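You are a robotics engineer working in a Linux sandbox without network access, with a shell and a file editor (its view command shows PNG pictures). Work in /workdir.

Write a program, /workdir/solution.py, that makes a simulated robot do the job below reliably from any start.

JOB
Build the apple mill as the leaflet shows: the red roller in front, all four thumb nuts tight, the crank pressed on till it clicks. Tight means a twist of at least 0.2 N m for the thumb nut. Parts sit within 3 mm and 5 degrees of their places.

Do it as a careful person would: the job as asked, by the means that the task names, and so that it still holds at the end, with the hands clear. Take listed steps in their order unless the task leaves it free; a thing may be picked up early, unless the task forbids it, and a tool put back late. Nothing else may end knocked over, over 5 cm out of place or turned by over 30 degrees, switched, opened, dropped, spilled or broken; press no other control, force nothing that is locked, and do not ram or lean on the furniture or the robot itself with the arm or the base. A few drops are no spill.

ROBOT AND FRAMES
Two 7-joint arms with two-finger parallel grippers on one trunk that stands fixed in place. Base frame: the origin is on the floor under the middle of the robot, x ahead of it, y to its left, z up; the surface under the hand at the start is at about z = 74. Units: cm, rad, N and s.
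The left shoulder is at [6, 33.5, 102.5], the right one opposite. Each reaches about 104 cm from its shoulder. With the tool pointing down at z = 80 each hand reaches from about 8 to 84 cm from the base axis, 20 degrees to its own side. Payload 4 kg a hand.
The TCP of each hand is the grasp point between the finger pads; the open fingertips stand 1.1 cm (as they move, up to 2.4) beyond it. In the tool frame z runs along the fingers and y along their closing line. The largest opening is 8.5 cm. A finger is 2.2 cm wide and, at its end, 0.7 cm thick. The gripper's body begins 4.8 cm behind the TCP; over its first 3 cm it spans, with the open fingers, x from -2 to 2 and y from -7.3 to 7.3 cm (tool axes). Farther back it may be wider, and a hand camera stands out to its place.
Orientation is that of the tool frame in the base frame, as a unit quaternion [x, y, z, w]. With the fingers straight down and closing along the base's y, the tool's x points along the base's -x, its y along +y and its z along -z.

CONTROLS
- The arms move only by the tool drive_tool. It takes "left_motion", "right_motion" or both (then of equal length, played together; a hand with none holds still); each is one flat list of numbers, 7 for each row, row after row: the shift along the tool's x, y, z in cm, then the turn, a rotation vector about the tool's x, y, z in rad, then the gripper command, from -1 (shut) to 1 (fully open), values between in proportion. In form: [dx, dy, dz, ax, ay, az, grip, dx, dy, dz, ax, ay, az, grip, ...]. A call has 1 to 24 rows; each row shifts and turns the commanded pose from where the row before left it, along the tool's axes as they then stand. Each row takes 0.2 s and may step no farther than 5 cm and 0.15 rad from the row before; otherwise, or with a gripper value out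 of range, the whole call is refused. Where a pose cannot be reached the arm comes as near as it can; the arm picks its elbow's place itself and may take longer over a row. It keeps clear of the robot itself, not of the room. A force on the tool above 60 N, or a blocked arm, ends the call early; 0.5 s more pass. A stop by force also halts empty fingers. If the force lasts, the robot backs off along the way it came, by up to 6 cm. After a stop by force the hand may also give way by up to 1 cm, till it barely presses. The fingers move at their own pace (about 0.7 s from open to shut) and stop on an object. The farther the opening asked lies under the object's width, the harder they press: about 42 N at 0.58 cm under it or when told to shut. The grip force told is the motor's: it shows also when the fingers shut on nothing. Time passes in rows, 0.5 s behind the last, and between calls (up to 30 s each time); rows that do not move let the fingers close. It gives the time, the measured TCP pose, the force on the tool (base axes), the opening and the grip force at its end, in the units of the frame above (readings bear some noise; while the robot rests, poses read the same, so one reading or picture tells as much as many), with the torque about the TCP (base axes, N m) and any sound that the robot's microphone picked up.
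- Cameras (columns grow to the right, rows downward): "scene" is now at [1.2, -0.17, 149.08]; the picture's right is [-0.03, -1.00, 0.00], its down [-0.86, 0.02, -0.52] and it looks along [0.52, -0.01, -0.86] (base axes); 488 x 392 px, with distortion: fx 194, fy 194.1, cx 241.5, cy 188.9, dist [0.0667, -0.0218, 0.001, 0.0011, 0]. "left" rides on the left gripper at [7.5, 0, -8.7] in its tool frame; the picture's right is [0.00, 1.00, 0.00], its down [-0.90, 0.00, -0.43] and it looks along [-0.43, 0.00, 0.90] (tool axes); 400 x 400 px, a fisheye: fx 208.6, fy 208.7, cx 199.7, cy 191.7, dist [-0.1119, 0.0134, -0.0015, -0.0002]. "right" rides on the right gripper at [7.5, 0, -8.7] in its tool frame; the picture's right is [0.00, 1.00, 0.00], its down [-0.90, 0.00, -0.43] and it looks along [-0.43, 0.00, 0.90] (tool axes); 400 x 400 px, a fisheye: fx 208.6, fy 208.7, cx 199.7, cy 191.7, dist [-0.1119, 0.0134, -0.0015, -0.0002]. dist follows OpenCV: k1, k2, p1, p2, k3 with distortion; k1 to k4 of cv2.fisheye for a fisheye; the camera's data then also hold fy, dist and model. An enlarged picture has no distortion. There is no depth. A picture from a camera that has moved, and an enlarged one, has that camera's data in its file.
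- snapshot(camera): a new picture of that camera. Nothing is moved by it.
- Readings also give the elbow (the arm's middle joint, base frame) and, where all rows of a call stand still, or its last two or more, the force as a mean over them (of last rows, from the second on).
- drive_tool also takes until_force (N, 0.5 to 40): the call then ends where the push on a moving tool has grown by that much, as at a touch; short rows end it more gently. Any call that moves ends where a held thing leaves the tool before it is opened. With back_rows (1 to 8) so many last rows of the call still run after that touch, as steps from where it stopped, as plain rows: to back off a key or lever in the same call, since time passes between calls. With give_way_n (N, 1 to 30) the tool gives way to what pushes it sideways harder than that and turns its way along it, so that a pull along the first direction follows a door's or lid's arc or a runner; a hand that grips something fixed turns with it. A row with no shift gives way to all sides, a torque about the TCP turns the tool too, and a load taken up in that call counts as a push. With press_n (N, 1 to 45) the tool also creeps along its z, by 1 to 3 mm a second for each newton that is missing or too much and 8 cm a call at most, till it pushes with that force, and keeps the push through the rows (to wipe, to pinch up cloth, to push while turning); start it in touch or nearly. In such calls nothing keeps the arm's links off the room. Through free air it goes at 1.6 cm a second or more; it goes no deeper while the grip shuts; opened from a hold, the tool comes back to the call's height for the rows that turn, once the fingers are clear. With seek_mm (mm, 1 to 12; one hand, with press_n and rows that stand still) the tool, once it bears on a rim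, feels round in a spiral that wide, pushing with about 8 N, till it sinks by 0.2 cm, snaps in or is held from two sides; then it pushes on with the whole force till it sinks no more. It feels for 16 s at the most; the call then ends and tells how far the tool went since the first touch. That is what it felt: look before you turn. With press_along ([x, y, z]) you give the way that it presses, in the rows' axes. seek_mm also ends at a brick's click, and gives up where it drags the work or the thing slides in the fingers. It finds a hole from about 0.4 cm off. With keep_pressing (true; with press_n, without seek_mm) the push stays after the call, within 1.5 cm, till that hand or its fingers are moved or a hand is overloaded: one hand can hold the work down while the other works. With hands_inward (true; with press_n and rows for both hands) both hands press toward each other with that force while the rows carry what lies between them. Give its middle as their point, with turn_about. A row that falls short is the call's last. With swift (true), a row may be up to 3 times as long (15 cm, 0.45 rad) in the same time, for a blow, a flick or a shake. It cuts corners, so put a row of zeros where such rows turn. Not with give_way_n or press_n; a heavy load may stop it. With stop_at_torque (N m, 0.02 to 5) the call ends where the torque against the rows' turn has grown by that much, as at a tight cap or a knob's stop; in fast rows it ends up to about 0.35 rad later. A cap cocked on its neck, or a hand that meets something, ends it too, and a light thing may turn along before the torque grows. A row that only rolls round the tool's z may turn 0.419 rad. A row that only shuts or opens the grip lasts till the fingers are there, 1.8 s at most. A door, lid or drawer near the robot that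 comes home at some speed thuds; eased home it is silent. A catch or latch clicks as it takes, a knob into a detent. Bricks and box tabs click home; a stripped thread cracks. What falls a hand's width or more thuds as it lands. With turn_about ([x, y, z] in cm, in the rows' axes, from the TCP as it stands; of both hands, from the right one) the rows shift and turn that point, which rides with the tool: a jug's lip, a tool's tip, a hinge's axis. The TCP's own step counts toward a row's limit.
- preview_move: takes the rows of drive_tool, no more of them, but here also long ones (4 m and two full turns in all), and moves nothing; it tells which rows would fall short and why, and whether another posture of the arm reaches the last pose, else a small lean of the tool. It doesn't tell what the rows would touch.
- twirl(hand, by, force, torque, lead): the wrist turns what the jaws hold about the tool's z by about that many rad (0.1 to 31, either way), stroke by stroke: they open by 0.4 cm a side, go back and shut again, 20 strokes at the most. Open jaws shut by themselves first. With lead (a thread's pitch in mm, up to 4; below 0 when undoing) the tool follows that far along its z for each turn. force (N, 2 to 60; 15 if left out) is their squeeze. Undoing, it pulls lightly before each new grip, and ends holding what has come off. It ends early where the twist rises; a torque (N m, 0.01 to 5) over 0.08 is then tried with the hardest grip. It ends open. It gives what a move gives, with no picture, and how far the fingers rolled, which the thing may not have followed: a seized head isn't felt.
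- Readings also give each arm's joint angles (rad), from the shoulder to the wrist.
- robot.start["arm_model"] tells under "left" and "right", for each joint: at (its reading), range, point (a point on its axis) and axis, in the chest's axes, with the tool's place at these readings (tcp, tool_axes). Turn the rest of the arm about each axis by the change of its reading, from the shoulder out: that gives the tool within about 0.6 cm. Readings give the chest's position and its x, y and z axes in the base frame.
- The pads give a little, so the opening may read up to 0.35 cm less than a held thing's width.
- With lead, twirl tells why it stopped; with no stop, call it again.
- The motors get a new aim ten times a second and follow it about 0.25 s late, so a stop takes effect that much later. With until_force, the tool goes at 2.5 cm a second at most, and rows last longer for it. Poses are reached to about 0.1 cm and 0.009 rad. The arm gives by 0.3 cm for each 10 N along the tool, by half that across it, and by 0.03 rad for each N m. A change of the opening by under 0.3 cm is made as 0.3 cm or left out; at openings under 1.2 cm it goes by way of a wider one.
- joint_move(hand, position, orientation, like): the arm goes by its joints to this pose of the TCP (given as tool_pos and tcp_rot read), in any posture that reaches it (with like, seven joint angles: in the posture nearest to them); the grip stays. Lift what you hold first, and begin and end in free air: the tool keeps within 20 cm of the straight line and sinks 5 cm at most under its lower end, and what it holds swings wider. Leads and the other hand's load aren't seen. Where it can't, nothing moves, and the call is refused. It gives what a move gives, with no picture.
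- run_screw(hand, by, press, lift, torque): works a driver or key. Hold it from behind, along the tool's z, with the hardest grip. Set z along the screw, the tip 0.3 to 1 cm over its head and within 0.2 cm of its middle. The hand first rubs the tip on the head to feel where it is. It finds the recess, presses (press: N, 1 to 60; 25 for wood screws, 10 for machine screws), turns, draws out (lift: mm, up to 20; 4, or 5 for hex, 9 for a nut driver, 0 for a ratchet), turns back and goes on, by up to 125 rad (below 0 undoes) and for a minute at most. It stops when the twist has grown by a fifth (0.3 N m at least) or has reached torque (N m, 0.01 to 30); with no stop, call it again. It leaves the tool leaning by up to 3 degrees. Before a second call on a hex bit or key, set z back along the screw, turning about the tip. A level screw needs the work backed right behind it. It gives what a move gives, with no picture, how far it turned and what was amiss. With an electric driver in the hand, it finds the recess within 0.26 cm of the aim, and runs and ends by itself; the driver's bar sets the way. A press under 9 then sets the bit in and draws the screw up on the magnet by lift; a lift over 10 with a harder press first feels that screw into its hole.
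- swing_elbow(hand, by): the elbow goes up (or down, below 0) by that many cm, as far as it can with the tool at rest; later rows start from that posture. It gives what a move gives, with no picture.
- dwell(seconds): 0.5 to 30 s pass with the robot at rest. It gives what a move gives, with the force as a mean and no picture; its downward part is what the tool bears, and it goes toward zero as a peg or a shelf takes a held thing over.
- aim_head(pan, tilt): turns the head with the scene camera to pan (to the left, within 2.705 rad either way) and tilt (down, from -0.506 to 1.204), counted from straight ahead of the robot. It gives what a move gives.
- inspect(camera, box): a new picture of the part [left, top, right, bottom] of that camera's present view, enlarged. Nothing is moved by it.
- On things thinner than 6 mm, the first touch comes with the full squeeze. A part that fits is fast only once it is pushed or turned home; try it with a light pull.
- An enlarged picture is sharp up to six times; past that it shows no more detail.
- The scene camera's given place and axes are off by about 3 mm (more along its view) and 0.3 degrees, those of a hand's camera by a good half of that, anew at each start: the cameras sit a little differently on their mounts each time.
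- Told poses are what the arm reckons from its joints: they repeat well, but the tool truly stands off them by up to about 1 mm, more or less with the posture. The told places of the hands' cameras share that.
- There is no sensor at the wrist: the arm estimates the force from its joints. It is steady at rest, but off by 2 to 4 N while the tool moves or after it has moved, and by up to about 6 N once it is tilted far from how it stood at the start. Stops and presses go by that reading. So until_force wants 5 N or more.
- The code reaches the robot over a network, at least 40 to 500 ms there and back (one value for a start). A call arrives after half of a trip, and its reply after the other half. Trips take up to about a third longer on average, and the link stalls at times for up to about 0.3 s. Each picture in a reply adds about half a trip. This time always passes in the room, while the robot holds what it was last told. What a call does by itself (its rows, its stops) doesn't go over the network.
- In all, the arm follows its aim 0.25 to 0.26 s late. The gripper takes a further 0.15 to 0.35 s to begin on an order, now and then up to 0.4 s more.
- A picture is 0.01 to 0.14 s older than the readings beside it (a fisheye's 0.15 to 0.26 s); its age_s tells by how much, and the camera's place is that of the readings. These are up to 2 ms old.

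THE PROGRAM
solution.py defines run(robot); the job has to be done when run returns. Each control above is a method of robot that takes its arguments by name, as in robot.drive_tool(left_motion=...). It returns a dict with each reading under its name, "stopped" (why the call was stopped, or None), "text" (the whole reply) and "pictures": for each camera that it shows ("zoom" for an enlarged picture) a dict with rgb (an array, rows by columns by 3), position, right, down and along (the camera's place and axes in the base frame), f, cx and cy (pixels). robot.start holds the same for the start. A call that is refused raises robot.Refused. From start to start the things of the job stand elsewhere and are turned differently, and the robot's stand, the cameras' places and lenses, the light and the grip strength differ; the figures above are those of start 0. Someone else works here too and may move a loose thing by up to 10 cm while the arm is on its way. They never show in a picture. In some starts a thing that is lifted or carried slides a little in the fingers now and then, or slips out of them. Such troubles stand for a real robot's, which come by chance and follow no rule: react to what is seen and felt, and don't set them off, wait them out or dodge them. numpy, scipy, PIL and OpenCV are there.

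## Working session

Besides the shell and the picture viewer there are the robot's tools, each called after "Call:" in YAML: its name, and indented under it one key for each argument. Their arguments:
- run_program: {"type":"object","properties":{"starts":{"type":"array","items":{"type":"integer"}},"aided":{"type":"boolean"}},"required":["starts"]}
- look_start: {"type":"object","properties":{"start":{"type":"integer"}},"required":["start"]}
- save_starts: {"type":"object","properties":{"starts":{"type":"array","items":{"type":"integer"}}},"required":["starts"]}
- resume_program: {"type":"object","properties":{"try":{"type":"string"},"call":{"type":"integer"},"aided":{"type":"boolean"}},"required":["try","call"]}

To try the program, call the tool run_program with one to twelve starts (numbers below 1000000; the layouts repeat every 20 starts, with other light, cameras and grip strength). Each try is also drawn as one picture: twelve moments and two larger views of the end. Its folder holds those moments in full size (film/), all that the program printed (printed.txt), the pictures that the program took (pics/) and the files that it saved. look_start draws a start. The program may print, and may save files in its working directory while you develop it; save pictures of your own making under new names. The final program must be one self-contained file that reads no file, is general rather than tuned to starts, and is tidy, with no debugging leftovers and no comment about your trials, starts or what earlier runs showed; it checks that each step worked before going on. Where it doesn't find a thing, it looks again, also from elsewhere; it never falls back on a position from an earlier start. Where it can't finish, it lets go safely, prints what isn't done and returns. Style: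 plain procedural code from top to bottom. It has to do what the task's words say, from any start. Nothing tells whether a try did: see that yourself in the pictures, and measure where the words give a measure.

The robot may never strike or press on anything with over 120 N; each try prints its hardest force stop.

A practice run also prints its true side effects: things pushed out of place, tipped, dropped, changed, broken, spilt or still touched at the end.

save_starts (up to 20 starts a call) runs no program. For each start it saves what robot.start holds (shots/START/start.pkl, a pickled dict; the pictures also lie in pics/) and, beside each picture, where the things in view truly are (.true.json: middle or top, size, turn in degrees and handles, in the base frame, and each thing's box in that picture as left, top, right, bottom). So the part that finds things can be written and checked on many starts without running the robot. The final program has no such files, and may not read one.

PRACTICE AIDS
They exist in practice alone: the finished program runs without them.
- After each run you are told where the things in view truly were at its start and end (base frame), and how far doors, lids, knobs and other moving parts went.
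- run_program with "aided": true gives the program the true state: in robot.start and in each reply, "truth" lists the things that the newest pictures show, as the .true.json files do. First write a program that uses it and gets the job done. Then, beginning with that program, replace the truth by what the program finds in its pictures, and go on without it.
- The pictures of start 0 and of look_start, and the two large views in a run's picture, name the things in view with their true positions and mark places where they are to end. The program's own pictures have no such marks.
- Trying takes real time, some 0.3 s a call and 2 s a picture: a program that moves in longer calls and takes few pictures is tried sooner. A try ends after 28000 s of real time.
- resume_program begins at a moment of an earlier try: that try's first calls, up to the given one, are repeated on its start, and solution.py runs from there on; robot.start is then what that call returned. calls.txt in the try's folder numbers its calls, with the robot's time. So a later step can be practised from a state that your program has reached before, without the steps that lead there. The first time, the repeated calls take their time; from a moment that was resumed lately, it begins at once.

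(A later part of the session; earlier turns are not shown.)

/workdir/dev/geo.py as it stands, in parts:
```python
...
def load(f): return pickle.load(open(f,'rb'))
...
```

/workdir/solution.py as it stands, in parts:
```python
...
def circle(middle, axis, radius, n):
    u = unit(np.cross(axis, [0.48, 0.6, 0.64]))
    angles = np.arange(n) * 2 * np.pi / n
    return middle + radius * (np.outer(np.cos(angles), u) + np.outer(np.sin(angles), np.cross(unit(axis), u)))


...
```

```bash
cd /workdir && md5sum solution.py && wc -l solution.py && python3 dev/nutcheck.py 039_start8407,55.2,-0.6,88.2,15 039_start5100,46.4,-3.4,85,24,260 039_start11713,46.5,-19.1,82.2,35 039_start13916,51.5,-19,82.2,35; ls -la /tmp/m.png; cat dev/nutcheck.py; ls -d */039* 039* 2>/dev/null
```

```text
c9ca6da21c40f198e4ee9609cddd04ec  solution.py
2001 solution.py
-rw-r--r-- 1 agent agent 698040 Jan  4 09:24 /tmp/m.png
# for each try: the last hand picture that has the given frame-local point well in view, cropped round it
import sys,glob,json,cv2,numpy as np
def best(run,P):
    out=None
    for f in sorted(glob.glob(run+'/pics/*_zoom.json'),key=lambda f:int(f.split('/')[-1].split('_')[0])):
        d=json.load(open(f)); v=P-np.array(d['position']); z=v@d['along']
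        u=d['cx']+d['f']*(v@d['right'])/z; w=d['cy']+d['f']*(v@d['down'])/z
        if int(f.split("/")[-1].split("_")[0])<MAXN and 5<z<LIM and abs(u-200)<70 and abs(w-200)<70: out=f
    im=cv2.imread(out[:-5]+'.png')[::-1,::-1].copy(); im=cv2.resize(im,(380,380)); cv2.putText(im,run[-7:]+' '+out.split('/')[-1],(3,14),0,0.5,(0,255,255),1); return im
ims=[]
for a in sys.argv[1:]:
    r,*p=a.split(','); LIM=float(p[3]); MAXN=int((p+[9999])[4]); ims.append(best('runs/'+r,np.array(p[:3],float)))
cv2.imwrite('/tmp/m.png',np.hstack(ims))
runs/039_start10611
runs/039_start11713
runs/039_start12815
runs/039_start13916
runs/039_start15018
runs/039_start16119
runs/039_start5100
runs/039_start6202
runs/039_start73
runs/039_start7305
runs/039_start8407
runs/039_start9508
```

View /tmp/m.png

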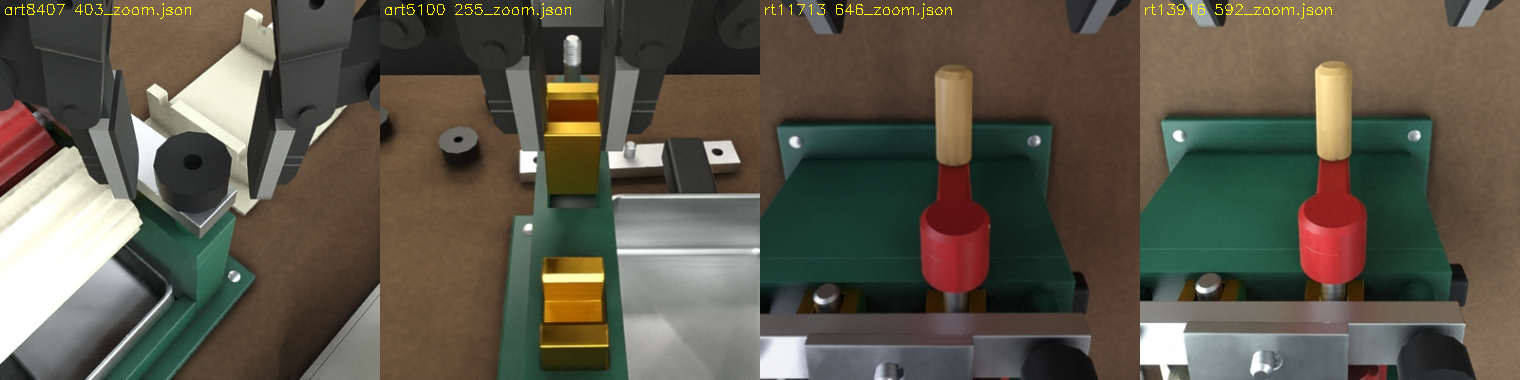

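```bash
cd /workdir && ls runs/039_start8407 runs/039_start8407/film; for s in 8407 5100 11713 13916 6202; do echo == $s; cat runs/039_start$s/printed.txt | cut -c1-200 | tail -30; done
```

```text
runs/039_start8407:
calls.txt
film
film.png
pics
printed.txt
solution.py

runs/039_start8407/film:
00_0s.png
01_68s.png
02_118s.png
03_167s.png
04_260s.png
05_403s.png
06_658s.png
07_966s.png
08_1189s.png
09_1391s.png
10_1753s.png
11_2102s.png
== 8407
Trying again: the fingers did not close on the nut as meant
Trying again: the nut is not where it was
Trying again: the nut's thread did not catch
The apple mill is built.
== 5100
Trying again: the nut's thread did not catch
Trying again: the fingers did not get down to the hopper
Trying again: the hopper is not where it was
The apple mill is built.
== 11713
Trying again: the white roller did not go in
The apple mill is built.
== 13916
The apple mill is built.
== 6202
Trying again: the pan is not where it was
The apple mill is built.
```

```bash
cd /workdir && python3 - <<'E'
import glob,json,cv2,numpy as np
run='runs/039_start5100'; P=np.array([46.4,-3.4,85])
ims=[]
for f in sorted(glob.glob(run+'/pics/*_zoom.json'),key=lambda f:int(f.split('/')[-1].split('_')[0])):
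    n=int(f.split('/')[-1].split('_')[0])
    d=json.load(open(f)); v=P-np.array(d['position']); z=v@d['along']
    u=d['cx']+d['f']*(v@d['right'])/z; w=d['cy']+d['f']*(v@d['down'])/z
    im=cv2.imread(f[:-5]+'.png')
    if im is None: continue
    if 200<n<420 and 5<z<40 and 20<u<im.shape[1]-20 and 20<w<im.shape[0]-20:
        cv2.circle(im,(int(u),int(w)),5,(255,0,255),1)
        im=cv2.resize(im[::-1,::-1].copy(),(380,380)); cv2.putText(im,str(n),(3,14),0,0.5,(0,255,255),1); ims.append((n,im)); print(n,round(z,1))
sel=[i for n,i in ims if n>=255][:8]
while len(sel)<8: sel.append(np.zeros((380,380,3),np.uint8))
cv2.imwrite('/tmp/m2.png',np.vstack([np.hstack(sel[:4]),np.hstack(sel[4:])]))
E
cmp solution.py runs/039_start5100/solution.py && echo same
```

```text
255 15.1
266 19.9
288 11.5
291 11.8
298 16.3
315 10.8
318 10.9
326 16.0
340 12.6
377 17.5
384 21.7
407 22.6
419 22.6
same
```

View /tmp/m2.png

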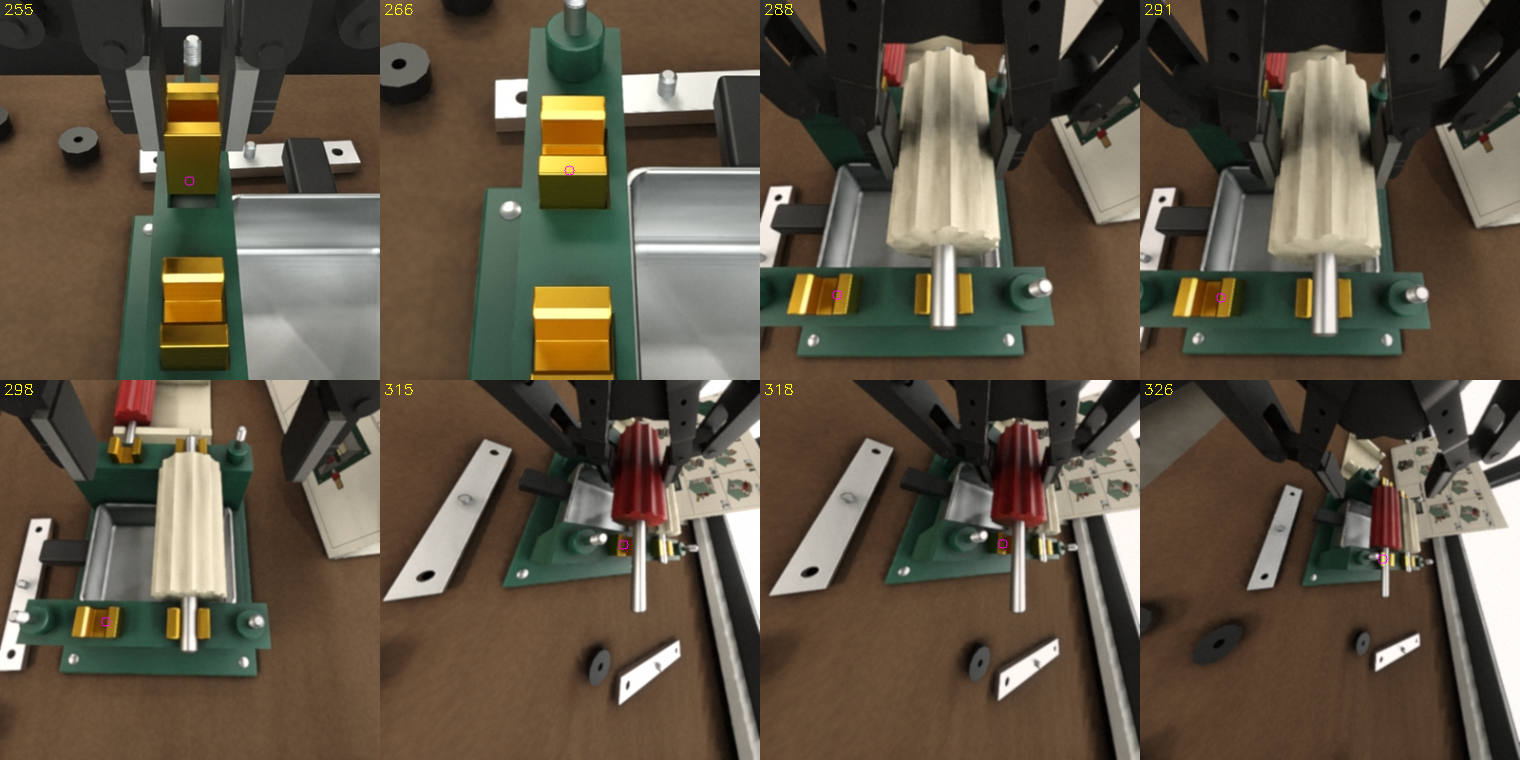

